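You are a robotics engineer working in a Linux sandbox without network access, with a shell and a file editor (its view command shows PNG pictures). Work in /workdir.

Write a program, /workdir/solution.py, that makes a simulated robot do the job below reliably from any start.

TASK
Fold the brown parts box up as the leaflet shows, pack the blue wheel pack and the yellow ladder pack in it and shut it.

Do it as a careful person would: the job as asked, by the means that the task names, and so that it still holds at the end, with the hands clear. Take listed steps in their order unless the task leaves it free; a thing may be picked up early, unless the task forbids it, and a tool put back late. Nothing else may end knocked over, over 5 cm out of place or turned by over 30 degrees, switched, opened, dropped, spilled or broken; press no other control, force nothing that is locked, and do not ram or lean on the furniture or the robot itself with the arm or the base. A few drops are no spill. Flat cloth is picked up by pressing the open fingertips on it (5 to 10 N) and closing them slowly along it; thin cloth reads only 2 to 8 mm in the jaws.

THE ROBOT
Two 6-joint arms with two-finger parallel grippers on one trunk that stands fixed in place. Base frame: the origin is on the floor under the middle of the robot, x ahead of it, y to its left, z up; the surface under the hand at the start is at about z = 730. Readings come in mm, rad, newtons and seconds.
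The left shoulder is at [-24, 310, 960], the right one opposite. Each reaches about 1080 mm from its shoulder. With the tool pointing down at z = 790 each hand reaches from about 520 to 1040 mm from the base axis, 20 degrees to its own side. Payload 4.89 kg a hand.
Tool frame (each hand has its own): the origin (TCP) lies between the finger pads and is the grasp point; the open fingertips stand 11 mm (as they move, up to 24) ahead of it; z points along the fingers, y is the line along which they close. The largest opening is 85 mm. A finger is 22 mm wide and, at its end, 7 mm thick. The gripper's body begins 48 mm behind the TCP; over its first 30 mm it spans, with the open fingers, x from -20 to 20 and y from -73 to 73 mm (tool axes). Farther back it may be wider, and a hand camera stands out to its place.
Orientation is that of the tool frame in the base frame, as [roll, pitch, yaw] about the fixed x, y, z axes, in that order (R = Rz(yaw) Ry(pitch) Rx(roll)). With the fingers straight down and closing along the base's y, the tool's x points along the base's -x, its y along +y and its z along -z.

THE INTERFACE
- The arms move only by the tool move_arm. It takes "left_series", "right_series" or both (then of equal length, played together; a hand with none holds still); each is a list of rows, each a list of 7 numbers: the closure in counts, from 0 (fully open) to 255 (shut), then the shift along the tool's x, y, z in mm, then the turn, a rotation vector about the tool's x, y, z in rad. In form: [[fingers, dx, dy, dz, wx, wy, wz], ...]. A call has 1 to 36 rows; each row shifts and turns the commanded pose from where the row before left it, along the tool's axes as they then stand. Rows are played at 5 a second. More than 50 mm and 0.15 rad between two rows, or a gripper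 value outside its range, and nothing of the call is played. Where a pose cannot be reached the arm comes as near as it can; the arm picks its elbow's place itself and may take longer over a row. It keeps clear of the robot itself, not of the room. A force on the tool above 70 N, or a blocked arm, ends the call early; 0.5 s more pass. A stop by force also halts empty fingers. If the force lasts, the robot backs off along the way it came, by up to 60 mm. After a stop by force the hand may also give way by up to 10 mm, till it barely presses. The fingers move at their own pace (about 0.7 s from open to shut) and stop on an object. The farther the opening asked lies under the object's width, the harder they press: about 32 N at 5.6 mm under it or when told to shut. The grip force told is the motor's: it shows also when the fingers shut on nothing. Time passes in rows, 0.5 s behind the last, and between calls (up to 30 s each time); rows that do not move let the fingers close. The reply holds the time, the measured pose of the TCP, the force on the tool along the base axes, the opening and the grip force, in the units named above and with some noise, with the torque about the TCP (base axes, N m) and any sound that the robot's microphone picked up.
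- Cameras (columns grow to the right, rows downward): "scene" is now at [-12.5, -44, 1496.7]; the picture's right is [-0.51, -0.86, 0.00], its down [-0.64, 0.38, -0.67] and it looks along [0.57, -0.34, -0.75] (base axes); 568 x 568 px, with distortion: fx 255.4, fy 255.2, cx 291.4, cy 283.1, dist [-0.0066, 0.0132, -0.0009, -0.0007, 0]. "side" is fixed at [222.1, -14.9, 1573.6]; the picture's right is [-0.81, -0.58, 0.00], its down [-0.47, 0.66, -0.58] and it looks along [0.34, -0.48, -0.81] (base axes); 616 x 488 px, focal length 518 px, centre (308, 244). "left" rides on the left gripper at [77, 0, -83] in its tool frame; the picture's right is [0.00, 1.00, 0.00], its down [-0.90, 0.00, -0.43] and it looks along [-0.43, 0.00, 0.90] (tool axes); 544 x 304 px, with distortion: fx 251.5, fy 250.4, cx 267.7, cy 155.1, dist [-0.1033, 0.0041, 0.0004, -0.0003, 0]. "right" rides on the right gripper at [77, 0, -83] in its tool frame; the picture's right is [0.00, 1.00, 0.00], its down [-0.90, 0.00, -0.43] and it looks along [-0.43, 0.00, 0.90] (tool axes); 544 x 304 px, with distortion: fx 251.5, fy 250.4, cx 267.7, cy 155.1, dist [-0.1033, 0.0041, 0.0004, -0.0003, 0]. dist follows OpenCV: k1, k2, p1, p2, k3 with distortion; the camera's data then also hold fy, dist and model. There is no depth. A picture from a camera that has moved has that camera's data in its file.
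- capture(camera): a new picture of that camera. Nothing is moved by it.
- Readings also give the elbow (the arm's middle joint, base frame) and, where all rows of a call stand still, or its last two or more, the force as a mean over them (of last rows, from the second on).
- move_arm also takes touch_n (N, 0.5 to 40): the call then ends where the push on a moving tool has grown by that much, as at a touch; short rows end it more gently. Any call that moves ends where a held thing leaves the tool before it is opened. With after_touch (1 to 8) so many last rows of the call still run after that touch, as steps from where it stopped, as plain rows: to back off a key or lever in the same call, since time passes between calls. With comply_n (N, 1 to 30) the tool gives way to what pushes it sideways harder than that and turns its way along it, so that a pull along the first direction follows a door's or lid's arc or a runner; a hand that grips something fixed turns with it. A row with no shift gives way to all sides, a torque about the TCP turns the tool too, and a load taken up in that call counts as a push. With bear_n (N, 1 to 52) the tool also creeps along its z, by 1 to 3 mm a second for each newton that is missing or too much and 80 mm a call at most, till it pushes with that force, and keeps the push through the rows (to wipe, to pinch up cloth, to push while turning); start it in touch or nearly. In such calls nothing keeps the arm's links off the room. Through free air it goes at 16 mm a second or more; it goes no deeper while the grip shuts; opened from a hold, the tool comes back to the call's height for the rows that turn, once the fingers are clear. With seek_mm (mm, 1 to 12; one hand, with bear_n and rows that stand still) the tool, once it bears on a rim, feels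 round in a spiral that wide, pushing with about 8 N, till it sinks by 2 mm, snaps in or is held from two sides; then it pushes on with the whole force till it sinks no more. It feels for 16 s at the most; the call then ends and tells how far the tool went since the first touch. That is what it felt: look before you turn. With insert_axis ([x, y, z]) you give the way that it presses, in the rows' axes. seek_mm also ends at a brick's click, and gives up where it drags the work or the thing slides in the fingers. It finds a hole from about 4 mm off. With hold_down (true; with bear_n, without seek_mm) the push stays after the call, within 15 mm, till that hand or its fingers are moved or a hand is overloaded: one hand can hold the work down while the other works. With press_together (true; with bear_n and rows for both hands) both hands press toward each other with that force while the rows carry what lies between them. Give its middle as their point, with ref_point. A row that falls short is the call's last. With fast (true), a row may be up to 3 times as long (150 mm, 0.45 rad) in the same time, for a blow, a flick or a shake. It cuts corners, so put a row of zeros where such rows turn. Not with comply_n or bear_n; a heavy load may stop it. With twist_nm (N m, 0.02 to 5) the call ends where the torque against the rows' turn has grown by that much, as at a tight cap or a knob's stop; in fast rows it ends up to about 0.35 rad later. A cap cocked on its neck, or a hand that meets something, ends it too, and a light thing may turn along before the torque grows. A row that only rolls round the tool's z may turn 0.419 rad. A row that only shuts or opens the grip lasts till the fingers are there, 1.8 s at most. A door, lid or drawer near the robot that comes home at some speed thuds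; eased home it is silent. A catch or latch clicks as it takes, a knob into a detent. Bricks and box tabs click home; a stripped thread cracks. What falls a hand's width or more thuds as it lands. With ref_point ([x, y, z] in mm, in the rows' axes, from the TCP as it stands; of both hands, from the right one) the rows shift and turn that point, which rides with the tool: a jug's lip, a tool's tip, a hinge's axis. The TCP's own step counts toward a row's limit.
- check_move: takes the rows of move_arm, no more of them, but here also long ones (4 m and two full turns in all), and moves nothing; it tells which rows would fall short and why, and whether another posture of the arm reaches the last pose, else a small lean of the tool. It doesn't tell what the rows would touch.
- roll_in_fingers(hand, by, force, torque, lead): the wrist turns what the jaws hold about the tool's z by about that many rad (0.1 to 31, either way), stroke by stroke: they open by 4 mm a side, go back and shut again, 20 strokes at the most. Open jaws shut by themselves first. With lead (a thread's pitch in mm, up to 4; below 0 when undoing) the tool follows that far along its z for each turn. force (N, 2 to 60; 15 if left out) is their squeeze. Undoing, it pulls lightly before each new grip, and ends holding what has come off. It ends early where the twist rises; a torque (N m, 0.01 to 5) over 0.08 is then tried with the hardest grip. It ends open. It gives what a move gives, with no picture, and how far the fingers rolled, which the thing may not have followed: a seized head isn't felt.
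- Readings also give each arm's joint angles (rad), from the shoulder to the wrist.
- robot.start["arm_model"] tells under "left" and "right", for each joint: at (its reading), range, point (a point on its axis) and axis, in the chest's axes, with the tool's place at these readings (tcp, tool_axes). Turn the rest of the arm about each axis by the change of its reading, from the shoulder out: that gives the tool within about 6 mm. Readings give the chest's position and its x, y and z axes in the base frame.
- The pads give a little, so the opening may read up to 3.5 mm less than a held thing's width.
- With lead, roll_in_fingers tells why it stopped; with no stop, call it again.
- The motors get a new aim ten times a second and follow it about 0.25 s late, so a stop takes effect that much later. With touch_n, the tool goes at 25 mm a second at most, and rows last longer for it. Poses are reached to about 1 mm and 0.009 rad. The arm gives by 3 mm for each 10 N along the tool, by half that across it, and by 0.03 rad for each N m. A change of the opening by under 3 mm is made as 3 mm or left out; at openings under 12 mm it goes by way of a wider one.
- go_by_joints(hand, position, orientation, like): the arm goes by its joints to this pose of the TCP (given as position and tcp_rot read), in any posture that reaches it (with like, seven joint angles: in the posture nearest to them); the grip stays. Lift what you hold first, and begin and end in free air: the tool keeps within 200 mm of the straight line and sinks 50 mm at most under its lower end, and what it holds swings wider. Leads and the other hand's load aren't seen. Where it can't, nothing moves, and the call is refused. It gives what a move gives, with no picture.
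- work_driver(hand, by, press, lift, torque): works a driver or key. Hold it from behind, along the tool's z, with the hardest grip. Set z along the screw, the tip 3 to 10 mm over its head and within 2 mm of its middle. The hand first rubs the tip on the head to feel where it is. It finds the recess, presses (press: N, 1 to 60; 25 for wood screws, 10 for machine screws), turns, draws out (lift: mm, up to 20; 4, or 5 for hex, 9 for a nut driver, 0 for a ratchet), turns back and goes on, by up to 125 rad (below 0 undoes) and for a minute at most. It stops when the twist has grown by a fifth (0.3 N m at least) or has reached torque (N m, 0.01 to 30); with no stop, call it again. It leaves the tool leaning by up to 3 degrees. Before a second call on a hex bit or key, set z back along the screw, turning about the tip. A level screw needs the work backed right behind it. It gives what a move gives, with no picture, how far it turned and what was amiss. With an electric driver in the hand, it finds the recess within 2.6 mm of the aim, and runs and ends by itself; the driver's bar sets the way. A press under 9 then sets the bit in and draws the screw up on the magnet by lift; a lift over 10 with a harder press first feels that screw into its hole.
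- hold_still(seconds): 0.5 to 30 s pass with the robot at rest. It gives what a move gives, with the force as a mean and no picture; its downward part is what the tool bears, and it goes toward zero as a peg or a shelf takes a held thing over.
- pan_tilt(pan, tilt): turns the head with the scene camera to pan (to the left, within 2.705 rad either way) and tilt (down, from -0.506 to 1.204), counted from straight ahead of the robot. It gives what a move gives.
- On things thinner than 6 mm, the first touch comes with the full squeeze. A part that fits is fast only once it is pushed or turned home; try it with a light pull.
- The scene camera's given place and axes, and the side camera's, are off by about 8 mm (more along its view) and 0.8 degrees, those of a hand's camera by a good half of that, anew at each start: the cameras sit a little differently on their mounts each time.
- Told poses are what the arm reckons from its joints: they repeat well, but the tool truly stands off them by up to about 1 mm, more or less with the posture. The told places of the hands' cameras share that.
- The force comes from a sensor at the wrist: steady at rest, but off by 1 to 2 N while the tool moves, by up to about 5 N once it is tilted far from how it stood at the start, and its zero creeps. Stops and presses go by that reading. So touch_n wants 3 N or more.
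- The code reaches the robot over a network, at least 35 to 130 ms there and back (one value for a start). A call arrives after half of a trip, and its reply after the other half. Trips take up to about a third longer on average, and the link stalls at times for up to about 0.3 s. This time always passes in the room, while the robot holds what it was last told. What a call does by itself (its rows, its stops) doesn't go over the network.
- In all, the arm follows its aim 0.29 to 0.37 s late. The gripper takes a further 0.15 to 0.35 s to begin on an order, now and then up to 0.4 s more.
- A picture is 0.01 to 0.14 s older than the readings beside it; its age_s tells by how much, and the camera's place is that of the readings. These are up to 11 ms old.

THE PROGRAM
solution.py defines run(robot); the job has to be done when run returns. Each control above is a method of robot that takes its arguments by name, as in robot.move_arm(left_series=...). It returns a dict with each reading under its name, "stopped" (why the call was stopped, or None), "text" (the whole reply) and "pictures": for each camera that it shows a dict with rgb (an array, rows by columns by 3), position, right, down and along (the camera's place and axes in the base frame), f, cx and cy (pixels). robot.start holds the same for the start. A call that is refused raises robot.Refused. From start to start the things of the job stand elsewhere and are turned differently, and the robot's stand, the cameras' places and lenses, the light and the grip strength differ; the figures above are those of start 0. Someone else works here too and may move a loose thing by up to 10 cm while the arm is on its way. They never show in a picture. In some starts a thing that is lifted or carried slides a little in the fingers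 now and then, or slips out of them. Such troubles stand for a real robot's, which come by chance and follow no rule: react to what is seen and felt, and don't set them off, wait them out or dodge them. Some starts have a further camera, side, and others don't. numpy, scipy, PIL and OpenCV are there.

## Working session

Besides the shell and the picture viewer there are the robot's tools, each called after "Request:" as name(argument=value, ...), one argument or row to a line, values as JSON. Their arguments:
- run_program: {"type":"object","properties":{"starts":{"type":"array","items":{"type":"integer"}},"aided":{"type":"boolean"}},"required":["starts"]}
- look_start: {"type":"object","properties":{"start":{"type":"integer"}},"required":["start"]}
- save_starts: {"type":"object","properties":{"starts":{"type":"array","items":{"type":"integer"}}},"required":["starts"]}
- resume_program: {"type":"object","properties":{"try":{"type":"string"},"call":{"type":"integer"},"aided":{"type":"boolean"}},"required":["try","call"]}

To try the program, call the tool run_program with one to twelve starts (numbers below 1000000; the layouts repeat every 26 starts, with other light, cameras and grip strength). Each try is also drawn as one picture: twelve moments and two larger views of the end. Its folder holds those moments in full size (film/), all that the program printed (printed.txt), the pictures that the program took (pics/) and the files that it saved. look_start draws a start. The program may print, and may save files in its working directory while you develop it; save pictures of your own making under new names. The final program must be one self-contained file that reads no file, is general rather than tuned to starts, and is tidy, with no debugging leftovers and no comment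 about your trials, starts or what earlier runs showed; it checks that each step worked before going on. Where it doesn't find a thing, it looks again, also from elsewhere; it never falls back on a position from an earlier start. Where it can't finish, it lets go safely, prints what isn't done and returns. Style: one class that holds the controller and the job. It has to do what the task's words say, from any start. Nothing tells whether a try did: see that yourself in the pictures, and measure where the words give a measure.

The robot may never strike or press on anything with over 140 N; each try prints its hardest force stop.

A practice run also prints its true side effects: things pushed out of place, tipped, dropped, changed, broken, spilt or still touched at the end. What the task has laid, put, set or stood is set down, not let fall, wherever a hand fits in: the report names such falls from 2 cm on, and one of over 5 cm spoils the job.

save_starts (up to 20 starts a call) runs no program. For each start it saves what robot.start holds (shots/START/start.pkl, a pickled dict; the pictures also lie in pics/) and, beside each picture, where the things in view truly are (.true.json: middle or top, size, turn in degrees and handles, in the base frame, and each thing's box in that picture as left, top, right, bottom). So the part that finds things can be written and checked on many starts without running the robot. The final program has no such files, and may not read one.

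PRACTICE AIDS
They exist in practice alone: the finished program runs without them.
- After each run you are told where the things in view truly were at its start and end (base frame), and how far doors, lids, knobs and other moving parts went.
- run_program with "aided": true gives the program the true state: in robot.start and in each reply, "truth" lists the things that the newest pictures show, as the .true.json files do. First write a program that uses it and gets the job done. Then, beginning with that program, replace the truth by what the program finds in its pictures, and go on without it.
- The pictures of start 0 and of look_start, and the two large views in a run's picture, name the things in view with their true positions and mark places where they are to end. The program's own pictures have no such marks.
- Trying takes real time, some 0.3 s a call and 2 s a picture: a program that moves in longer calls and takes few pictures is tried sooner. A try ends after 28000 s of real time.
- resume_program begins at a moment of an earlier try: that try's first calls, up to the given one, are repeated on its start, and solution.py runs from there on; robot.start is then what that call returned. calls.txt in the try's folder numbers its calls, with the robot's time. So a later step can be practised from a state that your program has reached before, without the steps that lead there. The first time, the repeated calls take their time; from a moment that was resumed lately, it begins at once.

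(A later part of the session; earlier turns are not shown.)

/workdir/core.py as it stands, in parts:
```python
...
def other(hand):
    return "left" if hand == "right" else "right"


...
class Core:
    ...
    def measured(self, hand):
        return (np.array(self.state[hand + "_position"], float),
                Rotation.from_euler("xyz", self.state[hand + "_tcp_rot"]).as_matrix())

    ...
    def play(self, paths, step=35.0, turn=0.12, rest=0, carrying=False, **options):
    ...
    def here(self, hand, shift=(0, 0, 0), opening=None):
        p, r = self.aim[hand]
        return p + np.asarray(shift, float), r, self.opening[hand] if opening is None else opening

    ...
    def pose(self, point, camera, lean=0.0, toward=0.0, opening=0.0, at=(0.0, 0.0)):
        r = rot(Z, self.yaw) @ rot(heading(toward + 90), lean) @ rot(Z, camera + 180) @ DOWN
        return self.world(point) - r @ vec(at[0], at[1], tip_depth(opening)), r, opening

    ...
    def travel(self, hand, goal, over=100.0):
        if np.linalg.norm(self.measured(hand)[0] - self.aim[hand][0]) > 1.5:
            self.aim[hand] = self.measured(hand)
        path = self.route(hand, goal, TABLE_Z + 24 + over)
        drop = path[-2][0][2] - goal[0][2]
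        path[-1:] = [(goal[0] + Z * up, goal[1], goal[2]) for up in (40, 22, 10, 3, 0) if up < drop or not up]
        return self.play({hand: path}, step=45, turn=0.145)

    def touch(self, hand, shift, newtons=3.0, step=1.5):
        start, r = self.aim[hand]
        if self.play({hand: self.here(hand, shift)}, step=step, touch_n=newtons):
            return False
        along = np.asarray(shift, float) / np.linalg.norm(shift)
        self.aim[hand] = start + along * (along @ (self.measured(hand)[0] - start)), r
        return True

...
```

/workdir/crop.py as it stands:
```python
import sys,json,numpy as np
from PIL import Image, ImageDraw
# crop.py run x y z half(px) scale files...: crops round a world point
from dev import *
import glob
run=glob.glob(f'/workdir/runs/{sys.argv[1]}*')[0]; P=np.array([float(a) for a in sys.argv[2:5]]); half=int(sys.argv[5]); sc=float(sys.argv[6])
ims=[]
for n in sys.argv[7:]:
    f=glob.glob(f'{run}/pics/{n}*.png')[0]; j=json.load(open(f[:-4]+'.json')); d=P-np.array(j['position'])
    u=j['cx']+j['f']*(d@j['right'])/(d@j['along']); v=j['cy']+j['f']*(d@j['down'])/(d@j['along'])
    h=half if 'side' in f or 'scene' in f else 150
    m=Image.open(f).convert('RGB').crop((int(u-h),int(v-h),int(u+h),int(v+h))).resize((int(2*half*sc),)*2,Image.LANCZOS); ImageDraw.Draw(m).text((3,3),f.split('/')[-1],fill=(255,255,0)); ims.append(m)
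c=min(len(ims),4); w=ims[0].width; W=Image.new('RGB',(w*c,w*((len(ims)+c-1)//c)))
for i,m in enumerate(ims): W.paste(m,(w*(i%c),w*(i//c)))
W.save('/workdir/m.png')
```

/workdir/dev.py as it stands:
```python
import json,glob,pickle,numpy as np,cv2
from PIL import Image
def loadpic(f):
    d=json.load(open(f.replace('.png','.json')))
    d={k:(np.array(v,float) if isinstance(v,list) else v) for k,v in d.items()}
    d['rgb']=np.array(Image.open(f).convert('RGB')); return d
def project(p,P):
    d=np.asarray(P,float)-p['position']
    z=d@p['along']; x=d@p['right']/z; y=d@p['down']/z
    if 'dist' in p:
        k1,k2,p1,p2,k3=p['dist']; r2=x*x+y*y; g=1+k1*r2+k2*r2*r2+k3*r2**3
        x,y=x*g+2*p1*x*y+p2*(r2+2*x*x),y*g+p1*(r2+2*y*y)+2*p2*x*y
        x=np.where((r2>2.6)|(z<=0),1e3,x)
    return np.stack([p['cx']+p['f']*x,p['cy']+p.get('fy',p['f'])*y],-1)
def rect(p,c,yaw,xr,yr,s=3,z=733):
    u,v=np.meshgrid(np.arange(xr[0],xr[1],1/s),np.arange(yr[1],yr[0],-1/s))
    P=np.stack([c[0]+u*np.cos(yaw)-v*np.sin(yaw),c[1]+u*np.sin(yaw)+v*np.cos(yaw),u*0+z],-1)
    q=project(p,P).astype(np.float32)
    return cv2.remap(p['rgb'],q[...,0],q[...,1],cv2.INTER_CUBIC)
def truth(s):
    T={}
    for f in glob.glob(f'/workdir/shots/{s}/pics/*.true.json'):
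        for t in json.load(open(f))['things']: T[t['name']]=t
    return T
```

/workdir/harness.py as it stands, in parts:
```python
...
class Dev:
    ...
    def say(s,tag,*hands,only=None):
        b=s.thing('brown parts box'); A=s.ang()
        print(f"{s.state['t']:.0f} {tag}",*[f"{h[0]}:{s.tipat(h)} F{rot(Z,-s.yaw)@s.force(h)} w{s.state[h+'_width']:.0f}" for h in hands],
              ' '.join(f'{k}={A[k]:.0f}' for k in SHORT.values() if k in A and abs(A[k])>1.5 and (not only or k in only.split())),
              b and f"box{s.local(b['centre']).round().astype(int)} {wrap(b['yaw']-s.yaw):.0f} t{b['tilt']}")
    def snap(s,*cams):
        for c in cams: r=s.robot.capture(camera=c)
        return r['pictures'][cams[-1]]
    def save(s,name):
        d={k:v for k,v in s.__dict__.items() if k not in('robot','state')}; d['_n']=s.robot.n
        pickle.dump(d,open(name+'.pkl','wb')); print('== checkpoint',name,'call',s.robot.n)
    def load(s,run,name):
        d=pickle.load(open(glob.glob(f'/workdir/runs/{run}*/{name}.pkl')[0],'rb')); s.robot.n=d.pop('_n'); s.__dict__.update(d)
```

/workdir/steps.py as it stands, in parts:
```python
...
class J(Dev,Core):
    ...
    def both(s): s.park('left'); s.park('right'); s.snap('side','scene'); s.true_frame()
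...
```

Request:
resume_program(
  try="027_start9",
  call=147,
  aided=true,
)

```text
start 9: the program ran to its end; ended at 500 s after 65 calls; force stops 0; side effects: none; picture: runs/029_start9/film.png
truly, at the start (base frame, mm): brown parts box middle [703.0, 110.0, 731.0], turned -96.0 degrees; blue wheel pack middle [961.0, -131.0, 747.0], turned -23.0 degrees; brown parts box inside top [705.0, 110.0, 733.0], turned -96.0 degrees; yellow ladder pack middle [927.0, -214.0, 747.0], turned -23.0 degrees; brown parts box left front ear middle [629.0, 222.0, 731.0], turned to -0.0 degrees (shut 90.0, open 0.0); brown parts box left side middle [714.0, 213.0, 731.0], turned to 0.0 degrees (shut 90.0, open 0.0); brown parts box left back ear middle [796.0, 204.0, 731.0], turned to 0.0 degrees (shut 90.0, open 0.0); brown parts box front wall middle [620.0, 119.0, 731.0], turned to -0.0 degrees (shut 90.0, open 0.0); brown parts box wall top middle [596.0, 122.0, 731.0], turned to -0.0 degrees (shut 90.0, open 0.0); brown parts box inner wall middle [571.0, 124.0, 731.0], turned to 0.0 degrees (shut 90.0, open 0.0); spares project board middle [944.0, -172.0, 734.0], turned -23.0 degrees; brown parts box right side middle [693.0, 8.0, 731.0], turned to 0.0 degrees (shut 90.0, open 0.0); brown parts box right back ear middle [775.0, 0.0, 731.0], turned to 0.0 degrees (shut 90.0, open 0.0); brown parts box back wall middle [786.0, 102.0, 731.0], turned to -0.0 degrees (shut 90.0, open 0.0); brown parts box left lid wing middle [876.0, 186.0, 731.0], turned to 0.0 degrees (shut 90.0, open 0.0); brown parts box right front ear middle [608.0, 17.0, 731.0], turned to -0.0 degrees (shut 90.0, open 0.0)
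truly, at the end (base frame, mm): brown parts box middle [513.0, 102.0, 731.0], turned -49.0 degrees; blue wheel pack middle [961.0, -131.0, 747.0], turned -23.0 degrees; brown parts box inside top [515.0, 103.0, 733.0], turned -49.0 degrees; yellow ladder pack middle [927.0, -214.0, 747.0], turned -23.0 degrees; brown parts box left lid wing middle [528.0, 216.0, 825.0], turned to 88.2 degrees (shut 90.0, open 0.0); brown parts box right lid wing middle [628.0, 99.0, 825.0], turned to 89.2 degrees (shut 90.0, open 0.0); brown parts box right side middle [567.0, 40.0, 753.0], turned to 89.6 degrees (shut 90.0, open 0.0); brown parts box lid flap middle [588.0, 166.0, 887.0], turned to 55.8 degrees (shut 90.0, open 0.0); brown parts box lid middle [590.0, 167.0, 820.0], turned to 31.0 degrees (shut 90.0, open 0.0); brown parts box left back ear middle [522.0, 185.0, 753.0], turned to 86.2 degrees (shut 90.0, open 0.0); brown parts box right back ear middle [596.0, 98.0, 753.0], turned to 86.2 degrees (shut 90.0, open 0.0); brown parts box left side middle [460.0, 164.0, 753.0], turned to 89.6 degrees (shut 90.0, open 0.0); brown parts box wall top middle [469.0, 64.0, 774.0], turned to 93.6 degrees (shut 90.0, open 0.0); brown parts box back wall middle [571.0, 152.0, 748.0], turned to 48.6 degrees (shut 90.0, open 0.0); brown parts box inner wall middle [472.0, 66.0, 753.0], turned to 85.4 degrees (shut 90.0, open 0.0); brown parts box front wall middle [467.0, 62.0, 753.0], turned to 89.3 degrees (shut 90.0, open 0.0)
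truly, parts that move: brown parts box left front ear turns from 90 (shut) to 0 (open) degrees: -0 at the start, -0 to -0 on the way, -0 at the end; brown parts box left side turns from 90 (shut) to 0 (open) degrees: 0 at the start, 0 to 90.2 on the way, 89.6 at the end; brown parts box left back ear turns from 90 (shut) to 0 (open) degrees: 0 at the start, 0 to 90 on the way, 86.2 at the end; brown parts box front wall turns from 90 (shut) to 0 (open) degrees: -0 at the start, -0 to 90.6 on the way, 89.3 at the end; brown parts box wall top turns from 90 (shut) to 0 (open) degrees: -0 at the start, -0 to 93.7 on the way, 93.6 at the end; brown parts box inner wall turns from 90 (shut) to 0 (open) degrees: 0 at the start, 0 to 99.5 on the way, 85.4 at the end; brown parts box right side turns from 90 (shut) to 0 (open) degrees: 0 at the start, 0 to 90.2 on the way, 89.6 at the end; brown parts box right back ear turns from 90 (shut) to 0 (open) degrees: 0 at the start, 0 to 90 on the way, 86.2 at the end
8  0.9  7.2] w0 BW=30 LW=88 RW=170 box[-1 14 35] -1 t32
387 rel BW=30 LW=88 RW=89 box[-1 14 35] -1 t32
== checkpoint wings call 169
edge 3.3 0.1
407 max FL=108 box[-1 14 35] 0 t32
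410 rel FL=51 box[-1 14 35] 0 t32
  ? gap 253 low 2 at 423.4 right_up run
427 level l:[-80.9  12.4  10.8] F[ 1.9  5.8 20.4] w3 LS=90 LBE=84 RBE=82 BW=30 LID=2 box[1 0 2] 0 t0
  ? gap 265 low 2 at 426.9 right_up run
  ? gap 254 low 2 at 431.1 right_up run
432 off LS=90 LBE=84 RBE=82 BW=30 LID=2 box[1 0 1] 0 t0
436 righted LS=90 RS=88 LBE=84 RBE=82 FW=89 WT=80 IW=99 BW=30 LID=2 LW=88 RW=89 box[0 0 1] 0 t0
== checkpoint righted call 186
445 held r:[ 15.1 -49.9  53.6] F[ 3.1 -0.2 20.2] w0 LS=90 RS=89 BW=28 LID=2 FL=55 LW=88 RW=89 box[0 0 1] 0 t0
457 (90, 0) l:[-12.1  72.2 130.8] F[1.4 1.2 0.8] w0 LS=90 RS=90 BW=81 LID=13 FL=56 LW=88 RW=89 box[ 0 -1  2] 0 t0
462 (90, 50, 60) l:[-11.6  23.5  89.3] F[2.5 1.3 3.3] w0 LS=90 RS=90 BW=91 LID=46 FL=55 LW=88 RW=89 box[ 0 -1  1] 0 t0
463 (90, 60, 45) l:[-11.8  30.3  72.9] F[1.7 0.8 3. ] w0 LS=90 RS=90 BW=91 LID=55 FL=55 LW=88 RW=89 box[ 0 -1  1] 0 t0
== checkpoint half call 194
466 free l:[-11.8  31.1  72.4] F[1.9 1.1 1.8] w0 LS=90 RS=90 BW=90 LID=46 FL=55 LW=88 RW=89 box[  0 -10   1] 1 t0
472 in l:[-12.   29.8  71.7] F[2.2 3.7 5. ] w0 r:[ 20.6 -53.8  56.9] F[ 0.  -1.8 -0.2] w0 LS=90 RS=90 BW=90 LID=45 FL=67 LW=88 RW=89 box[  0 -12   1] 1 t0
475 70 l:[-11.7  28.7  69.3] F[ 0.3  4.  13. ] w0 r:[ 20.7 -56.2  47.5] F[ 1.4 -1.1  1.8] w0 LS=90 RS=90 BW=90 LID=49 FL=71 LW=88 RW=89 box[  1 -13   1] 2 t0
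477 75 l:[-11.8  29.   68.5] F[ 2.8  5.5 19.6] w0 r:[ 20.5 -54.9  43.7] F[ 2.1  7.  11.5] w0 LS=90 RS=90 BW=88 LID=52 FL=74 LW=88 RW=89 box[  0 -14   1] 1 t0
479 81 l:[-11.5  28.5  66.1] F[ 1.3  4.6 22. ] w0 r:[ 20.  -59.2  39.5] F[-0.5  4.7  5. ] w0 LS=90 RS=90 BW=79 LID=64 FL=69 LW=88 RW=89 box[  1 -19   1] 1 t0
482 away LS=90 RS=90 BW=75 LID=45 FL=56 LW=88 RW=89 box[  3 -55   1] 4 t0
== checkpoint ajar call 204
483 (90, 90, 50) l:[-11.5  19.4  50.3] F[1.7 1.1 0.8] w0 LS=90 RS=90 BW=77 LID=46 FL=56 LW=88 RW=89 box[  4 -56   1] 5 t0
486 (90, 93, 70) l:[-11.5  -1.   46.9] F[1.7 0.9 0.7] w0 LS=90 RS=90 BW=74 LID=44 FL=56 LW=88 RW=89 box[  9 -83   1] 15 t0
489 (90, 95, 95) l:[-11.5 -26.3  42. ] F[2.  0.6 0.3] w0 LS=90 RS=90 BW=70 LID=42 FL=56 LW=88 RW=89 box[  18 -114    1] 25 t0
494 rel LS=90 RS=90 BW=69 LID=42 FL=56 LW=88 RW=89 box[  18 -114    1] 25 t0
500 end LS=90 RS=90 LBE=86 RBE=86 FW=89 WT=94 IW=85 BW=49 LID=31 FL=56 LW=88 RW=89 box[0 0 1] 0 t0
```

```bash
cd /workdir; python crop.py 029 600 150 790 110 2.2 $(ls runs/029*/pics/*side.png | sed 's/.*\///; s/_.*//' | tail -5 | head -4)
```

```text
(no output)
```

View /workdir/m.png

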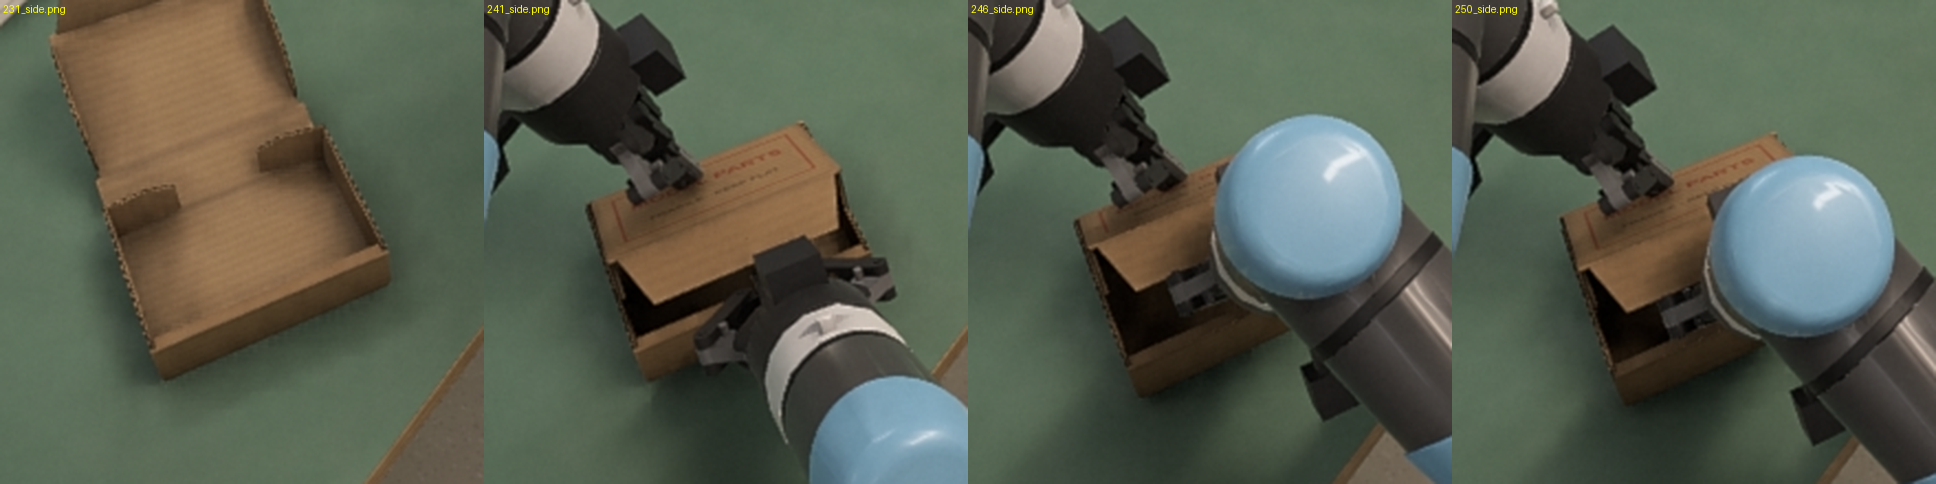

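```bash
cd /workdir
cat >> steps.py <<'E'
    def shut(s,hand):
        k=SIDE[hand]; o=other(hand); show='BW LID LW RW FL LS RS'
        d=lambda a:vec(0,np.cos(np.radians(a)),np.sin(np.radians(a)))
        top=vec(0,61.5,1.5)
        def P(bw,lid,r=86,clear=0):
            a=bw+lid; h=top+43.4*d(bw)
            p=h+114*d(a)+vec(0,10,-np.interp(a,(30,90),(18,28))) if a<=90 else h+r*d(a)+1.5*d(a-90)+vec(0,6,2)
            return s.pose(p+clear*d(max(a,90)-90),90-90*k,20,90-90*k)
        B=lambda y,z,lean=45:s.pose((0,y,z),270,lean,270,at=(-11,0))
        def G(lid,fl,clear=0,r=23):
            p=top+43.4*d(90)+112.7*d(90+lid)+r*d(90+lid+fl)+(1.5+clear)*d(lid+fl)
            return B(p[1],max(p[2],55),28)
        s.travel(o,s.pose((0,-61,56),270,45,270,at=(11,0)))
        s.touch(o,-20*Z); s.play({o:s.here(o)},rest=8,bear_n=25,hold_down=True,insert_axis=list(s.aim[o][1].T@-Z)); s.say('held',o,only=show)
        s.travel(hand,P(30,0,clear=25),over=150)
        for Q in (((30,0),(45,0),(60,0),(75,0),(90,0)),((90,10),(90,20),(90,30),(90,40,80),(90,50,65))):
            s.play({hand:[P(*q) for q in Q]},step=6,rest=2); s.say(f'{Q[-1]}',hand,only=show)
        s.play({o:[B(-47,64),B(-60,60),B(-65,48),B(-62,38)]},step=4,rest=2); s.say('backed',hand,o,only=show)
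        s.play({hand:[P(90,60,55),P(90,70,50)]},step=4,rest=2); s.say('70',hand,o,only=show)
        s.snap('side'); s.save('half')
        s.play({o:[B(-100,38),B(-100,85,35),G(70,55,12)]},step=10,rest=2); s.say('free',hand,only=show)
        for fs in ((55,70,85),(95,105),(112,)):
            s.play({o:[G(70,f) for f in fs]},step=3,rest=2); s.say(f'in {fs}',hand,o,only=show)
        s.snap('side')
        for lid,fl in ((76,110),(82,100)):
            s.play({hand:P(90,lid+2,50),o:G(lid,fl)},step=2,rest=2); s.say(f'{lid}',hand,o,only=show)
        s.snap('side')
        s.play({o:s.here(o,rot(Z,s.yaw)@vec(0,-35,8))},step=4); s.say('away',only=show); s.save('ajar')
        for q in ((90,90,55),(90,92,75),(90,94,100)):
            s.play({hand:P(*q)},step=3,rest=2); s.say(f'{q}',hand,only=show)
        s.play({hand:P(90,90,100,12)},step=2,rest=4); s.say('rel',only=show)
E
cat > solution.py <<'E'
import sys; sys.path.insert(0,'/workdir')
from steps import *
def run(robot):
    j=J(robot); j.load('029','righted'); j.snap('side','scene')
    j.shut('left'); j.both(); j.say('end')
E
```

```text
(no output)
```

Request:
resume_program(
  try="029_start9",
  call=186,
  aided=true,
)

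```text
start 9: the program ran to its end; ended at 502 s after 28 calls; force stops 0; side effects: none; picture: runs/030_start9/film.png
truly, at the start (base frame, mm): brown parts box middle [703.0, 110.0, 731.0], turned -96.0 degrees; blue wheel pack middle [961.0, -131.0, 747.0], turned -23.0 degrees; brown parts box inside top [705.0, 110.0, 733.0], turned -96.0 degrees; yellow ladder pack middle [927.0, -214.0, 747.0], turned -23.0 degrees; brown parts box left front ear middle [629.0, 222.0, 731.0], turned to -0.0 degrees (shut 90.0, open 0.0); brown parts box left side middle [714.0, 213.0, 731.0], turned to 0.0 degrees (shut 90.0, open 0.0); brown parts box left back ear middle [796.0, 204.0, 731.0], turned to 0.0 degrees (shut 90.0, open 0.0); brown parts box front wall middle [620.0, 119.0, 731.0], turned to -0.0 degrees (shut 90.0, open 0.0); brown parts box wall top middle [596.0, 122.0, 731.0], turned to -0.0 degrees (shut 90.0, open 0.0); brown parts box inner wall middle [571.0, 124.0, 731.0], turned to 0.0 degrees (shut 90.0, open 0.0); spares project board middle [944.0, -172.0, 734.0], turned -23.0 degrees; brown parts box right side middle [693.0, 8.0, 731.0], turned to 0.0 degrees (shut 90.0, open 0.0); brown parts box right back ear middle [775.0, 0.0, 731.0], turned to 0.0 degrees (shut 90.0, open 0.0); brown parts box back wall middle [786.0, 102.0, 731.0], turned to -0.0 degrees (shut 90.0, open 0.0); brown parts box left lid wing middle [876.0, 186.0, 731.0], turned to 0.0 degrees (shut 90.0, open 0.0); brown parts box right front ear middle [608.0, 17.0, 731.0], turned to -0.0 degrees (shut 90.0, open 0.0)
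truly, at the end (base frame, mm): brown parts box middle [603.0, 148.0, 731.0], turned -71.0 degrees; blue wheel pack middle [961.0, -131.0, 747.0], turned -23.0 degrees; brown parts box inside top [605.0, 149.0, 733.0], turned -71.0 degrees; yellow ladder pack middle [927.0, -214.0, 747.0], turned -23.0 degrees; brown parts box left lid wing middle [637.0, 242.0, 820.0], turned to 88.2 degrees (shut 90.0, open 0.0); brown parts box right lid wing middle [688.0, 96.0, 820.0], turned to 89.2 degrees (shut 90.0, open 0.0); brown parts box left side middle [577.0, 225.0, 753.0], turned to 89.8 degrees (shut 90.0, open 0.0); brown parts box right side middle [630.0, 71.0, 753.0], turned to 88.8 degrees (shut 90.0, open 0.0); brown parts box left back ear middle [641.0, 222.0, 753.0], turned to 86.5 degrees (shut 90.0, open 0.0); brown parts box lid flap middle [655.0, 166.0, 887.0], turned to 39.4 degrees (shut 90.0, open 0.0); brown parts box right back ear middle [679.0, 114.0, 753.0], turned to 85.7 degrees (shut 90.0, open 0.0); brown parts box lid middle [678.0, 174.0, 820.0], turned to 50.4 degrees (shut 90.0, open 0.0); brown parts box wall top middle [548.0, 129.0, 775.0], turned to 82.5 degrees (shut 90.0, open 0.0); brown parts box inner wall middle [552.0, 130.0, 754.0], turned to 96.5 degrees (shut 90.0, open 0.0); brown parts box front wall middle [545.0, 128.0, 753.0], turned to 89.4 degrees (shut 90.0, open 0.0); brown parts box back wall middle [675.0, 173.0, 748.0], turned to 50.2 degrees (shut 90.0, open 0.0)
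truly, parts that move: brown parts box left front ear turns from 90 (shut) to 0 (open) degrees: -0 at the start, -0 to -0 on the way, -0 at the end; brown parts box left side turns from 90 (shut) to 0 (open) degrees: 0 at the start, 0 to 90.1 on the way, 89.8 at the end; brown parts box left back ear turns from 90 (shut) to 0 (open) degrees: 0 at the start, 0 to 91.4 on the way, 86.5 at the end; brown parts box front wall turns from 90 (shut) to 0 (open) degrees: -0 at the start, -0 to 90.6 on the way, 89.4 at the end; brown parts box wall top turns from 90 (shut) to 0 (open) degrees: -0 at the start, -0 to 82.5 on the way, 82.5 at the end; brown parts box inner wall turns from 90 (shut) to 0 (open) degrees: 0 at the start, 0 to 99.5 on the way, 96.5 at the end; brown parts box right side turns from 90 (shut) to 0 (open) degrees: 0 at the start, 0 to 88.8 on the way, 88.8 at the end; brown parts box right back ear turns from 90 (shut) to 0 (open) degrees: 0 at the start, 0 to 91.9 on the way, 85.7 at the end
445 held r:[  0.4 -52.2  53.2] F[ 3.  -1.2 20.8] w0 LS=90 RS=89 BW=30 LID=2 FL=55 LW=88 RW=89 box[0 0 1] 0 t0
458 (90, 0) l:[ -0.2  71.4 130.5] F[1.6 1.2 0.7] w0 LS=90 RS=89 BW=83 LID=12 FL=56 LW=88 RW=89 box[0 0 2] 0 t1
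462 (90, 50, 65) l:[-0.4 18.9 90.4] F[2.4 1.3 3. ] w0 LS=90 RS=89 BW=91 LID=48 FL=56 LW=88 RW=89 box[0 0 1] 0 t0
466 backed l:[-0.5 19.4 89.9] F[2.  2.3 1.5] w0 r:[ -0.  -71.5  18. ] F[ 0.9 -1.9  0.2] w0 LS=90 RS=89 BW=91 LID=49 FL=55 LW=88 RW=89 box[-1  0  4] 2 t2
468 70 l:[-0.4 21.2 65.9] F[2.6 0.1 3.8] w0 r:[  0.  -71.   17.9] F[ 0.8  0.6 -0.9] w0 LS=90 RS=89 BW=91 LID=69 FL=55 LW=88 RW=89 box[-1  0  1] 2 t0
== checkpoint half call 197
472 free l:[-0.4 21.5 65.8] F[2.5 0.5 3.2] w0 LS=90 RS=89 BW=91 LID=69 FL=55 LW=88 RW=89 box[-1  0  1] 2 t0
475 in (55, 70, 85) l:[-0.4 21.4 65. ] F[2.6 0.5 1.3] w0 r:[  0.  -65.8  45.9] F[ 0.7 -0.2  0.6] w0 LS=90 RS=89 BW=88 LID=76 FL=68 LW=88 RW=89 box[-1 10  1] 2 t0
477 in (95, 105) l:[-0.4 21.6 65.3] F[2.6 1.1 2. ] w0 r:[  0.2 -58.3  42.9] F[ 0.3 -1.2 -0.1] w0 LS=90 RS=89 BW=87 LID=78 FL=70 LW=88 RW=89 box[-2 16  1] 2 t0
  ? gap 6 low 89 at 477.3 shut run
479 in (112,) l:[-0.5 21.5 65.4] F[2.4 1.3 2.4] w0 r:[ -0.5 -55.5  43.5] F[ 1.  -1.8  0.6] w0 LS=90 RS=89 BW=87 LID=79 FL=69 LW=88 RW=89 box[-2 18  1] 2 t0
  ? gap 6 low 83 at 478.6 shut run
481 76 l:[-0.3 20.3 61. ] F[2.1 2.2 6.3] w0 r:[ -0.7 -57.6  39.2] F[ 1.5 -3.5  3.7] w0 LS=90 RS=89 BW=87 LID=82 FL=60 LW=88 RW=89 box[-2 19  1] 2 t0
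  ? gap 6 low 83 at 480.6 shut run
482 82 l:[-0.6 19.4 56.2] F[2.3 1.  7.9] w0 r:[ -0.6 -60.7  38.2] F[ 0.7 -0.3  1.7] w0 LS=90 RS=89 BW=88 LID=86 FL=42 LW=88 RW=89 box[-2 19  1] 2 t0
485 away LS=90 RS=89 BW=88 LID=86 FL=36 LW=88 RW=89 box[-2 19  1] 2 t0
== checkpoint ajar call 206
487 (90, 90, 55) l:[-1.1 15.3 52.6] F[ 2.8  5.3 11.7] w0 LS=90 RS=89 BW=91 LID=86 FL=21 LW=88 RW=89 box[-2 17  1] 2 t0
489 (90, 92, 75) l:[-0.5 -4.4 51.7] F[ 1.5  4.7 16. ] w0 LS=90 RS=89 BW=91 LID=87 FL=11 LW=88 RW=89 box[-1 -1  1] 3 t0
  ? gap 7 low 80 at 489.3 shut run
492 (90, 94, 100) l:[  0.4 -24.6  51.9] F[ 2.  13.6 24.4] w0 LS=90 RS=89 BW=91 LID=87 FL=11 LW=88 RW=89 box[ -1 -13   1] 3 t0
  ? gap -4 low 80 at 492.2 shut run
496 rel LS=90 RS=89 BW=90 LID=83 FL=32 LW=88 RW=89 box[ -1 -15   1] 3 t0
  ? gap -4 low 99 at 495.9 travel park
502 end LS=90 RS=89 LBE=86 RBE=86 FW=89 WT=82 IW=96 BW=50 LID=50 FL=39 LW=88 RW=89 box[0 0 1] 0 t0
```

```bash
cd /workdir
cat >> steps.py <<'E'
    def finish(s,hand):
        k=SIDE[hand]; o=other(hand); show='BW LID LW RW FL LS RS'
        d=lambda a:vec(0,np.cos(np.radians(a)),np.sin(np.radians(a)))
        top=vec(0,61.5,44.9)
        def V(lid,w,lean,r=50):
            p=top+r*d(90+lid)+1.5*d(lid)
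            return s.pose(p+w/2*d(-lean),90-90*k,lean,90,opening=w)
        def W(lid,w=57,r=50,back=63):
            p=top+r*d(90+lid)+1.5*d(lid); return V(lid,w,np.degrees(np.arccos((back-p[1])/w)),r)
        B=lambda y,z,lean=45:s.pose((0,y,z),270,lean,270,at=(-11,0))
        def G(lid,fl,clear=0,r=23):
            p=top+112.7*d(90+lid)+r*d(90+lid+fl)+(1.5+clear)*d(lid+fl)
            return B(p[1],max(p[2],55),28)
        s.play({hand:[V(70,0,10,46)]+[V(70,w,10,46) for w in (15,25,35,45,57)]},step=3,rest=2); s.say('open',hand,only=show)
        s.play({hand:[V(70,57,20,46),W(70)]},step=3,turn=.06,rest=2); s.say('caged',hand,only=show)
        s.play({o:[B(-100,38),B(-100,85,35),G(70,55,12)]},step=10,rest=2); s.say('free',hand,only=show)
        for fs in ((55,70,85),(95,105),(112,)):
            s.play({o:[G(70,f) for f in fs]},step=3,rest=2); s.say(f'in {fs}',hand,o,only=show)
        s.snap('side')
        for lid,fl in ((76,110),(82,100)):
            s.play({hand:W(lid+2),o:G(lid,fl)},step=2,rest=2); s.say(f'{lid}',hand,o,only=show)
        s.snap('side')
        s.play({o:s.here(o,rot(Z,s.yaw)@vec(0,-35,8))},step=4); s.say('away',only=show); s.save('ajar')
        for q in (90,94,98):
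            s.play({hand:W(q)},step=3,rest=2); s.say(f'{q}',hand,only=show)
        s.play({hand:s.here(hand,rot(Z,s.yaw)@vec(0,0,15))},step=2,rest=4); s.say('up',only=show)
        s.play({hand:s.here(hand,rot(Z,s.yaw)@vec(0,20,10))},step=2,rest=4); s.say('rel',only=show)
E
cat > solution.py <<'E'
import sys; sys.path.insert(0,'/workdir')
from steps import *
def run(robot):
    j=J(robot); j.load('030','half'); j.snap('side','scene')
    j.play({'left':j.pose((0,21,64),180)},step=2,turn=.06)
    j.finish('left'); j.both(); j.say('end'); robot.hold_still(seconds=20); j.both(); j.say('later')
E
```

```text
(no output)
```

Request:
resume_program(
  try="030_start9",
  call=197,
  aided=true,
)

```text
start 9: the program ran to its end; ended at 540 s after 29 calls; force stops 0; side effects: none; picture: runs/031_start9/film.png
truly, at the start (base frame, mm): brown parts box middle [703.0, 110.0, 731.0], turned -96.0 degrees; blue wheel pack middle [961.0, -131.0, 747.0], turned -23.0 degrees; brown parts box inside top [705.0, 110.0, 733.0], turned -96.0 degrees; yellow ladder pack middle [927.0, -214.0, 747.0], turned -23.0 degrees; brown parts box left front ear middle [629.0, 222.0, 731.0], turned to -0.0 degrees (shut 90.0, open 0.0); brown parts box left side middle [714.0, 213.0, 731.0], turned to 0.0 degrees (shut 90.0, open 0.0); brown parts box left back ear middle [796.0, 204.0, 731.0], turned to 0.0 degrees (shut 90.0, open 0.0); brown parts box front wall middle [620.0, 119.0, 731.0], turned to -0.0 degrees (shut 90.0, open 0.0); brown parts box wall top middle [596.0, 122.0, 731.0], turned to -0.0 degrees (shut 90.0, open 0.0); brown parts box inner wall middle [571.0, 124.0, 731.0], turned to 0.0 degrees (shut 90.0, open 0.0); spares project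 board middle [944.0, -172.0, 734.0], turned -23.0 degrees; brown parts box right side middle [693.0, 8.0, 731.0], turned to 0.0 degrees (shut 90.0, open 0.0); brown parts box right back ear middle [775.0, 0.0, 731.0], turned to 0.0 degrees (shut 90.0, open 0.0); brown parts box back wall middle [786.0, 102.0, 731.0], turned to -0.0 degrees (shut 90.0, open 0.0); brown parts box left lid wing middle [876.0, 186.0, 731.0], turned to 0.0 degrees (shut 90.0, open 0.0); brown parts box right front ear middle [608.0, 17.0, 731.0], turned to -0.0 degrees (shut 90.0, open 0.0)
truly, at the end (base frame, mm): brown parts box middle [613.0, 150.0, 731.0], turned -74.0 degrees; blue wheel pack middle [961.0, -131.0, 747.0], turned -23.0 degrees; brown parts box inside top [614.0, 150.0, 733.0], turned -74.0 degrees; yellow ladder pack middle [927.0, -214.0, 747.0], turned -23.0 degrees; brown parts box right lid wing middle [638.0, 77.0, 777.0], turned to 89.0 degrees (shut 90.0, open 0.0); brown parts box left lid wing middle [595.0, 226.0, 777.0], turned to 87.8 degrees (shut 90.0, open 0.0); brown parts box right side middle [635.0, 71.0, 753.0], turned to 88.8 degrees (shut 90.0, open 0.0); brown parts box left side middle [590.0, 228.0, 753.0], turned to 89.8 degrees (shut 90.0, open 0.0); brown parts box right back ear middle [685.0, 111.0, 753.0], turned to 89.1 degrees (shut 90.0, open 0.0); brown parts box left back ear middle [653.0, 221.0, 753.0], turned to 89.2 degrees (shut 90.0, open 0.0); brown parts box lid flap middle [566.0, 137.0, 791.0], turned to 88.1 degrees (shut 90.0, open 0.0); brown parts box lid middle [623.0, 153.0, 791.0], turned to 77.9 degrees (shut 90.0, open 0.0); brown parts box wall top middle [556.0, 134.0, 775.0], turned to 87.3 degrees (shut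 90.0, open 0.0); brown parts box inner wall middle [560.0, 135.0, 754.0], turned to 91.8 degrees (shut 90.0, open 0.0); brown parts box front wall middle [553.0, 133.0, 753.0], turned to 89.3 degrees (shut 90.0, open 0.0); brown parts box back wall middle [674.0, 167.0, 753.0], turned to 85.1 degrees (shut 90.0, open 0.0)
truly, parts that move: brown parts box left front ear turns from 90 (shut) to 0 (open) degrees: -0 at the start, -0 to -0 on the way, -0 at the end; brown parts box left side turns from 90 (shut) to 0 (open) degrees: 0 at the start, 0 to 90.1 on the way, 89.8 at the end; brown parts box left back ear turns from 90 (shut) to 0 (open) degrees: 0 at the start, 0 to 90 on the way, 89.2 at the end; brown parts box front wall turns from 90 (shut) to 0 (open) degrees: -0 at the start, -0 to 90.7 on the way, 89.3 at the end; brown parts box wall top turns from 90 (shut) to 0 (open) degrees: -0 at the start, -0 to 87.3 on the way, 87.3 at the end; brown parts box inner wall turns from 90 (shut) to 0 (open) degrees: 0 at the start, 0 to 99.4 on the way, 91.8 at the end; brown parts box right side turns from 90 (shut) to 0 (open) degrees: 0 at the start, 0 to 88.8 on the way, 88.8 at the end; brown parts box right back ear turns from 90 (shut) to 0 (open) degrees: 0 at the start, 0 to 90.1 on the way, 89.1 at the end
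474 open l:[-0.7 47.4 57.4] F[ 0.9 -0.4  2. ] w58 LS=90 RS=89 BW=90 LID=70 FL=55 LW=88 RW=89 box[-1  0  1] 1 t0
477 caged l:[-1.2 39.9 48.4] F[0.8 0.4 2.2] w58 LS=90 RS=89 BW=91 LID=68 FL=55 LW=88 RW=89 box[-1  0  1] 1 t0
481 free l:[-1.1 39.7 48.4] F[0.7 0.  2.4] w58 LS=90 RS=89 BW=91 LID=68 FL=55 LW=88 RW=89 box[-1  0  1] 1 t0
484 in (55, 70, 85) l:[-1.  40.  48.1] F[1.1 1.4 0.6] w58 r:[ -0.2 -65.5  46.3] F[ 0.1 -1.3  0.7] w0 LS=90 RS=89 BW=90 LID=72 FL=89 LW=88 RW=89 box[-1  1  2] 1 t0
486 in (95, 105) l:[-1.1 40.6 48.2] F[ 1.2  3.5 -0.1] w58 r:[ -0.2 -59.8  44.3] F[-0.  -4.9  3.2] w0 LS=90 RS=89 BW=90 LID=71 FL=98 LW=88 RW=89 box[-1  3  2] 1 t0
487 in (112,) l:[-0.6 42.1 48.3] F[ 0.7  5.9 -0.7] w59 r:[ -0.4 -58.   44.2] F[ 0.6 -8.2  5.2] w0 LS=90 RS=89 BW=91 LID=71 FL=98 LW=88 RW=89 box[-1  5  2] 0 t0
490 76 l:[-0.6 41.4 47.8] F[1.2 6.8 9.4] w59 r:[ -0.4 -57.7  44. ] F[ 2.1 -5.9 13.5] w0 LS=90 RS=89 BW=91 LID=72 FL=98 LW=88 RW=89 box[-1  5  1] 0 t0
492 82 l:[-0.5 41.2 48.3] F[ 0.3  5.1 19.6] w60 r:[ -0.5 -60.3  43.2] F[ 1.1 -0.7 11.7] w0 LS=90 RS=89 BW=91 LID=72 FL=96 LW=88 RW=89 box[-1  5  1] 0 t0
495 away LS=90 RS=89 BW=91 LID=72 FL=95 LW=88 RW=89 box[-1  5  1] 0 t0
== checkpoint ajar call 211
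  ! 496.4 stopped in row 4 (left hand): the held thing left the tool; the commanded pose is now the measured one []
499 90 l:[-0.1 39.8 45.3] F[-2.5  2.2 27.8] w62 LS=90 RS=89 BW=85 LID=78 FL=88 LW=88 RW=89 box[-1 -6  1] 0 t0
501 94 l:[ 0.1 40.  44.8] F[-1.   1.7 34.8] w63 LS=90 RS=89 BW=85 LID=78 FL=88 LW=88 RW=89 box[-1 -6  1] 0 t0
503 98 l:[ 0.2 40.8 44.1] F[-0.8  5.3 41.1] w64 LS=90 RS=89 BW=85 LID=78 FL=88 LW=88 RW=89 box[-1 -6  1] 0 t0
506 up LS=90 RS=89 BW=85 LID=78 FL=88 LW=88 RW=89 box[-1 -6  1] 0 t0
510 rel LS=90 RS=89 BW=85 LID=78 FL=88 LW=88 RW=89 box[ 0 -5  1] 0 t0
517 end LS=90 RS=89 LBE=89 RBE=89 FW=89 WT=87 IW=92 BW=85 LID=78 FL=88 LW=88 RW=89 box[0 0 1] 0 t0
540 later LS=90 RS=89 LBE=89 RBE=89 FW=89 WT=87 IW=92 BW=85 LID=78 FL=88 LW=88 RW=89 box[0 0 1] 0 t0
```

```bash
cd /workdir; cat >> steps.py <<'E'
    def shut(s,hand):
        k=SIDE[hand]; o=other(hand); show='BW LID LW RW FL LS RS'
        d=lambda a:vec(0,np.cos(np.radians(a)),np.sin(np.radians(a)))
        top=vec(0,61.5,1.5)
        def P(bw,lid,r=86,clear=0):
            a=bw+lid; h=top+43.4*d(bw)
            p=h+114*d(a)+vec(0,10,-np.interp(a,(30,90),(18,28))) if a<=90 else h+r*d(a)+1.5*d(a-90)+vec(0,6,-1)
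            return s.pose(p+clear*d(max(a,90)-90),90-90*k)
        B=lambda y,z,lean=45:s.pose((0,y,z),270,lean,270,at=(-11,0))
        s.travel(o,s.pose((0,-61,56),270,45,270,at=(11,0)))
        s.touch(o,-20*Z); s.play({o:s.here(o)},rest=8,bear_n=25,hold_down=True,insert_axis=list(s.aim[o][1].T@-Z)); s.say('held',o,only=show); print(s.state['text'][-500:])
        s.travel(hand,P(30,0,clear=25),over=150)
        s.play({hand:[P(*q) for q in ((30,0),(45,0),(60,0),(75,0),(90,0),(90,10),(90,20),(90,30),(90,40,80),(90,50,65))]},step=6,rest=2); s.say('50',hand,only=show)
        s.play({o:s.here(o,13*Z)},step=3,rest=1); s.say('lift',o,only=show); s.aim[o]=s.measured(o)
        s.play({o:[B(-65,58),B(-65,48),B(-62,38)]},step=4,rest=2); s.say('backed',hand,o,only=show)
        s.play({hand:[P(90,60,55),P(90,70,50)]},step=4,rest=2); s.say('70',hand,o,only=show)
        s.save('half')
E
cat > solution.py <<'E'
import sys; sys.path.insert(0,'/workdir')
from steps import *
def run(robot):
    j=J(robot); j.load('029','righted'); j.snap('side','scene')
    j.shut('left'); j.finish('left'); j.both(); j.say('end'); robot.hold_still(seconds=20); j.both(); j.say('later')
E
```

```text
(no output)
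```

Request:
resume_program(
  try="029_start9",
  call=186,
  aided=true,
)

```text
start 9: the program ran to its end; ended at 535 s after 36 calls; force stops 0; side effects: none; picture: runs/032_start9/film.png
truly, at the start (base frame, mm): brown parts box middle [703.0, 110.0, 731.0], turned -96.0 degrees; blue wheel pack middle [961.0, -131.0, 747.0], turned -23.0 degrees; brown parts box inside top [705.0, 110.0, 733.0], turned -96.0 degrees; yellow ladder pack middle [927.0, -214.0, 747.0], turned -23.0 degrees; brown parts box left front ear middle [629.0, 222.0, 731.0], turned to -0.0 degrees (shut 90.0, open 0.0); brown parts box left side middle [714.0, 213.0, 731.0], turned to 0.0 degrees (shut 90.0, open 0.0); brown parts box left back ear middle [796.0, 204.0, 731.0], turned to 0.0 degrees (shut 90.0, open 0.0); brown parts box front wall middle [620.0, 119.0, 731.0], turned to -0.0 degrees (shut 90.0, open 0.0); brown parts box wall top middle [596.0, 122.0, 731.0], turned to -0.0 degrees (shut 90.0, open 0.0); brown parts box inner wall middle [571.0, 124.0, 731.0], turned to 0.0 degrees (shut 90.0, open 0.0); spares project board middle [944.0, -172.0, 734.0], turned -23.0 degrees; brown parts box right side middle [693.0, 8.0, 731.0], turned to 0.0 degrees (shut 90.0, open 0.0); brown parts box right back ear middle [775.0, 0.0, 731.0], turned to 0.0 degrees (shut 90.0, open 0.0); brown parts box back wall middle [786.0, 102.0, 731.0], turned to -0.0 degrees (shut 90.0, open 0.0); brown parts box left lid wing middle [876.0, 186.0, 731.0], turned to 0.0 degrees (shut 90.0, open 0.0); brown parts box right front ear middle [608.0, 17.0, 731.0], turned to -0.0 degrees (shut 90.0, open 0.0)
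truly, at the end (base frame, mm): brown parts box middle [618.0, 151.0, 731.0], turned -74.0 degrees; blue wheel pack middle [961.0, -131.0, 747.0], turned -23.0 degrees; brown parts box inside top [619.0, 152.0, 733.0], turned -74.0 degrees; yellow ladder pack middle [927.0, -214.0, 747.0], turned -23.0 degrees; brown parts box left side middle [595.0, 229.0, 753.0], turned to 89.9 degrees (shut 90.0, open 0.0); brown parts box right side middle [640.0, 73.0, 753.0], turned to 89.8 degrees (shut 90.0, open 0.0); brown parts box left lid wing middle [601.0, 227.0, 755.0], turned to 87.7 degrees (shut 90.0, open 0.0); brown parts box right lid wing middle [644.0, 78.0, 755.0], turned to 88.6 degrees (shut 90.0, open 0.0); brown parts box left back ear middle [658.0, 222.0, 753.0], turned to 89.3 degrees (shut 90.0, open 0.0); brown parts box right back ear middle [690.0, 112.0, 753.0], turned to 89.5 degrees (shut 90.0, open 0.0); brown parts box wall top middle [562.0, 135.0, 775.0], turned to 79.9 degrees (shut 90.0, open 0.0); brown parts box lid middle [625.0, 153.0, 771.0], turned to 96.1 degrees (shut 90.0, open 0.0); brown parts box inner wall middle [565.0, 136.0, 755.0], turned to 99.0 degrees (shut 90.0, open 0.0); brown parts box front wall middle [558.0, 134.0, 753.0], turned to 89.4 degrees (shut 90.0, open 0.0); brown parts box lid flap middle [570.0, 137.0, 751.0], turned to 83.4 degrees (shut 90.0, open 0.0); brown parts box back wall middle [678.0, 168.0, 753.0], turned to 87.3 degrees (shut 90.0, open 0.0)
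truly, parts that move: brown parts box left front ear turns from 90 (shut) to 0 (open) degrees: -0 at the start, -0 to -0 on the way, -0 at the end; brown parts box left side turns from 90 (shut) to 0 (open) degrees: 0 at the start, 0 to 90.1 on the way, 89.9 at the end; brown parts box left back ear turns from 90 (shut) to 0 (open) degrees: 0 at the start, 0 to 90 on the way, 89.3 at the end; brown parts box front wall turns from 90 (shut) to 0 (open) degrees: -0 at the start, -0 to 90.6 on the way, 89.4 at the end; brown parts box wall top turns from 90 (shut) to 0 (open) degrees: -0 at the start, -0 to 79.9 on the way, 79.9 at the end; brown parts box inner wall turns from 90 (shut) to 0 (open) degrees: 0 at the start, 0 to 99.4 on the way, 99 at the end; brown parts box right side turns from 90 (shut) to 0 (open) degrees: 0 at the start, 0 to 89.8 on the way, 89.8 at the end; brown parts box right back ear turns from 90 (shut) to 0 (open) degrees: 0 at the start, 0 to 90 on the way, 89.5 at the end
[1.0, 0.0, 0.0005], [0.0, 1.0, 0.0002], [-0.0005, -0.0002, 1.0]]
head pan, tilt: [0.182, 0.717]
462 50 l:[ 0.6 19.1 87.9] F[1.8 0.2 2.6] w0 LS=90 RS=89 BW=91 LID=47 FL=55 LW=88 RW=89 box[0 0 1] 0 t0
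463 lift r:[  0.  -53.   53.7] F[0.6 1.1 0.2] w0 LS=90 RS=89 BW=91 LID=48 FL=55 LW=88 RW=89 box[0 0 1] 0 t0
467 backed l:[ 0.4 19.5 87.4] F[1.7 1.3 1.2] w0 r:[  0.1 -70.2  36.9] F[ 2.3 -5.3 11.3] w0 LS=90 RS=89 BW=91 LID=47 FL=55 LW=88 RW=89 box[ 0 -1  1] 0 t0
469 70 l:[-0.  21.2 64. ] F[ 2.2 -0.8  3.7] w0 r:[ -0.  -70.1  36.8] F[ 2.4 -4.4 12. ] w0 LS=90 RS=89 BW=91 LID=67 FL=55 LW=88 RW=89 box[ 0 -1  1] 0 t0
== checkpoint half call 197
473 open l:[ 0.5 47.3 58.4] F[ 1.7 -0.5  2.4] w58 LS=90 RS=89 BW=90 LID=69 FL=55 LW=88 RW=89 box[ 0 -1  1] 0 t0
476 caged l:[-0.2 40.1 49.2] F[1.5 0.3 1.5] w58 LS=90 RS=89 BW=91 LID=66 FL=55 LW=88 RW=89 box[ 0 -1  1] 0 t0
480 free l:[-0.1 40.2 49. ] F[ 1.1 -0.3  1.5] w58 LS=90 RS=89 BW=90 LID=67 FL=55 LW=88 RW=89 box[ 0 -1  1] 0 t0
483 in (55, 70, 85) l:[-0.  40.5 48.8] F[1.4 1.4 0.3] w58 r:[  0.4 -64.7  57.7] F[-0.  -1.7  0. ] w0 LS=90 RS=89 BW=89 LID=70 FL=82 LW=88 RW=89 box[0 2 1] 0 t0
485 in (95, 105) l:[-0.1 40.6 49. ] F[1.3 2.3 0.4] w58 r:[  0.  -57.5  55. ] F[-0.1 -2.7  0.1] w0 LS=90 RS=89 BW=88 LID=71 FL=98 LW=88 RW=89 box[0 2 1] 0 t0
486 in (112,) l:[-0.  40.9 49.1] F[1.4 2.8 0.3] w58 r:[  0.1 -54.5  54.7] F[-0.1 -3.1 -0.6] w0 LS=90 RS=89 BW=88 LID=71 FL=104 LW=88 RW=89 box[0 2 1] 0 t0
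489 76 l:[ 0.1 39.4 45.8] F[1.4 3.3 5.6] w58 r:[  0.4 -57.   48.3] F[ 0.4 -2.8 -0.6] w0 LS=90 RS=89 BW=89 LID=76 FL=103 LW=88 RW=89 box[-1  1  1] 0 t0
491 82 l:[ 0.2 38.9 40.6] F[1.2 1.9 4.7] w58 r:[  0.7 -59.3  49.1] F[ 0.8 -0.6 -0.7] w0 LS=90 RS=89 BW=87 LID=84 FL=93 LW=88 RW=89 box[0 1 1] 0 t0
493 away LS=90 RS=89 BW=86 LID=86 FL=91 LW=88 RW=89 box[ 0 -1  1] 0 t0
== checkpoint ajar call 208
495 90 l:[ 0.  37.8 35.6] F[1.8 0.1 3.6] w58 LS=90 RS=89 BW=87 LID=90 FL=89 LW=88 RW=89 box[ 0 -1  1] 0 t0
496 94 l:[-0.1 37.6 31.4] F[ 1.3 -0.6  4.3] w58 LS=90 RS=89 BW=87 LID=94 FL=85 LW=88 RW=89 box[ 0 -1  1] 0 t0
498 98 l:[ 0.2 38.  28.9] F[ 0.5 -1.5  6.4] w58 LS=90 RS=90 BW=87 LID=96 FL=83 LW=88 RW=89 box[0 0 1] 0 t0
501 up LS=90 RS=90 BW=87 LID=96 FL=83 LW=88 RW=89 box[0 0 1] 0 t0
505 rel LS=90 RS=90 BW=87 LID=96 FL=83 LW=88 RW=89 box[0 0 1] 0 t0
512 end LS=90 RS=90 LBE=89 RBE=90 FW=89 WT=80 IW=99 BW=87 LID=96 FL=83 LW=88 RW=89 box[0 0 1] 0 t0
535 later LS=90 RS=90 LBE=89 RBE=90 FW=89 WT=80 IW=99 BW=87 LID=96 FL=83 LW=88 RW=89 box[0 0 1] 0 t0
```

```bash
cd /workdir; head -12 runs/032*/printed.txt | cut -c1-700
```

```text
445 held r:[  0.4 -52.2  53.2] F[ 3.  -1.2 20.8] w0 LS=90 RS=89 BW=30 LID=2 FL=55 LW=88 RW=89 box[0 0 1] 0 t0
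 -2.869]
right_force: [-0.2, -3.4, 24.9]
right_mean force: [-0.29, -3.17, 20.77]
right_still pressing with: 25
right_moment: [0.09, -0.27, 0.13]
right_width: 0.0
right_grasp_force: 19.1
right_joint angles: [0.775, 0.848, 0.0, 1.785, 3.381, 1.923, 0.361]
right_elbow: [283.2, -191.9, 1240.8]
right joints allow a turn about the tool's z of: [2.618, -3.316]
chest position: [-0.3, -0.0, 960.1]
```

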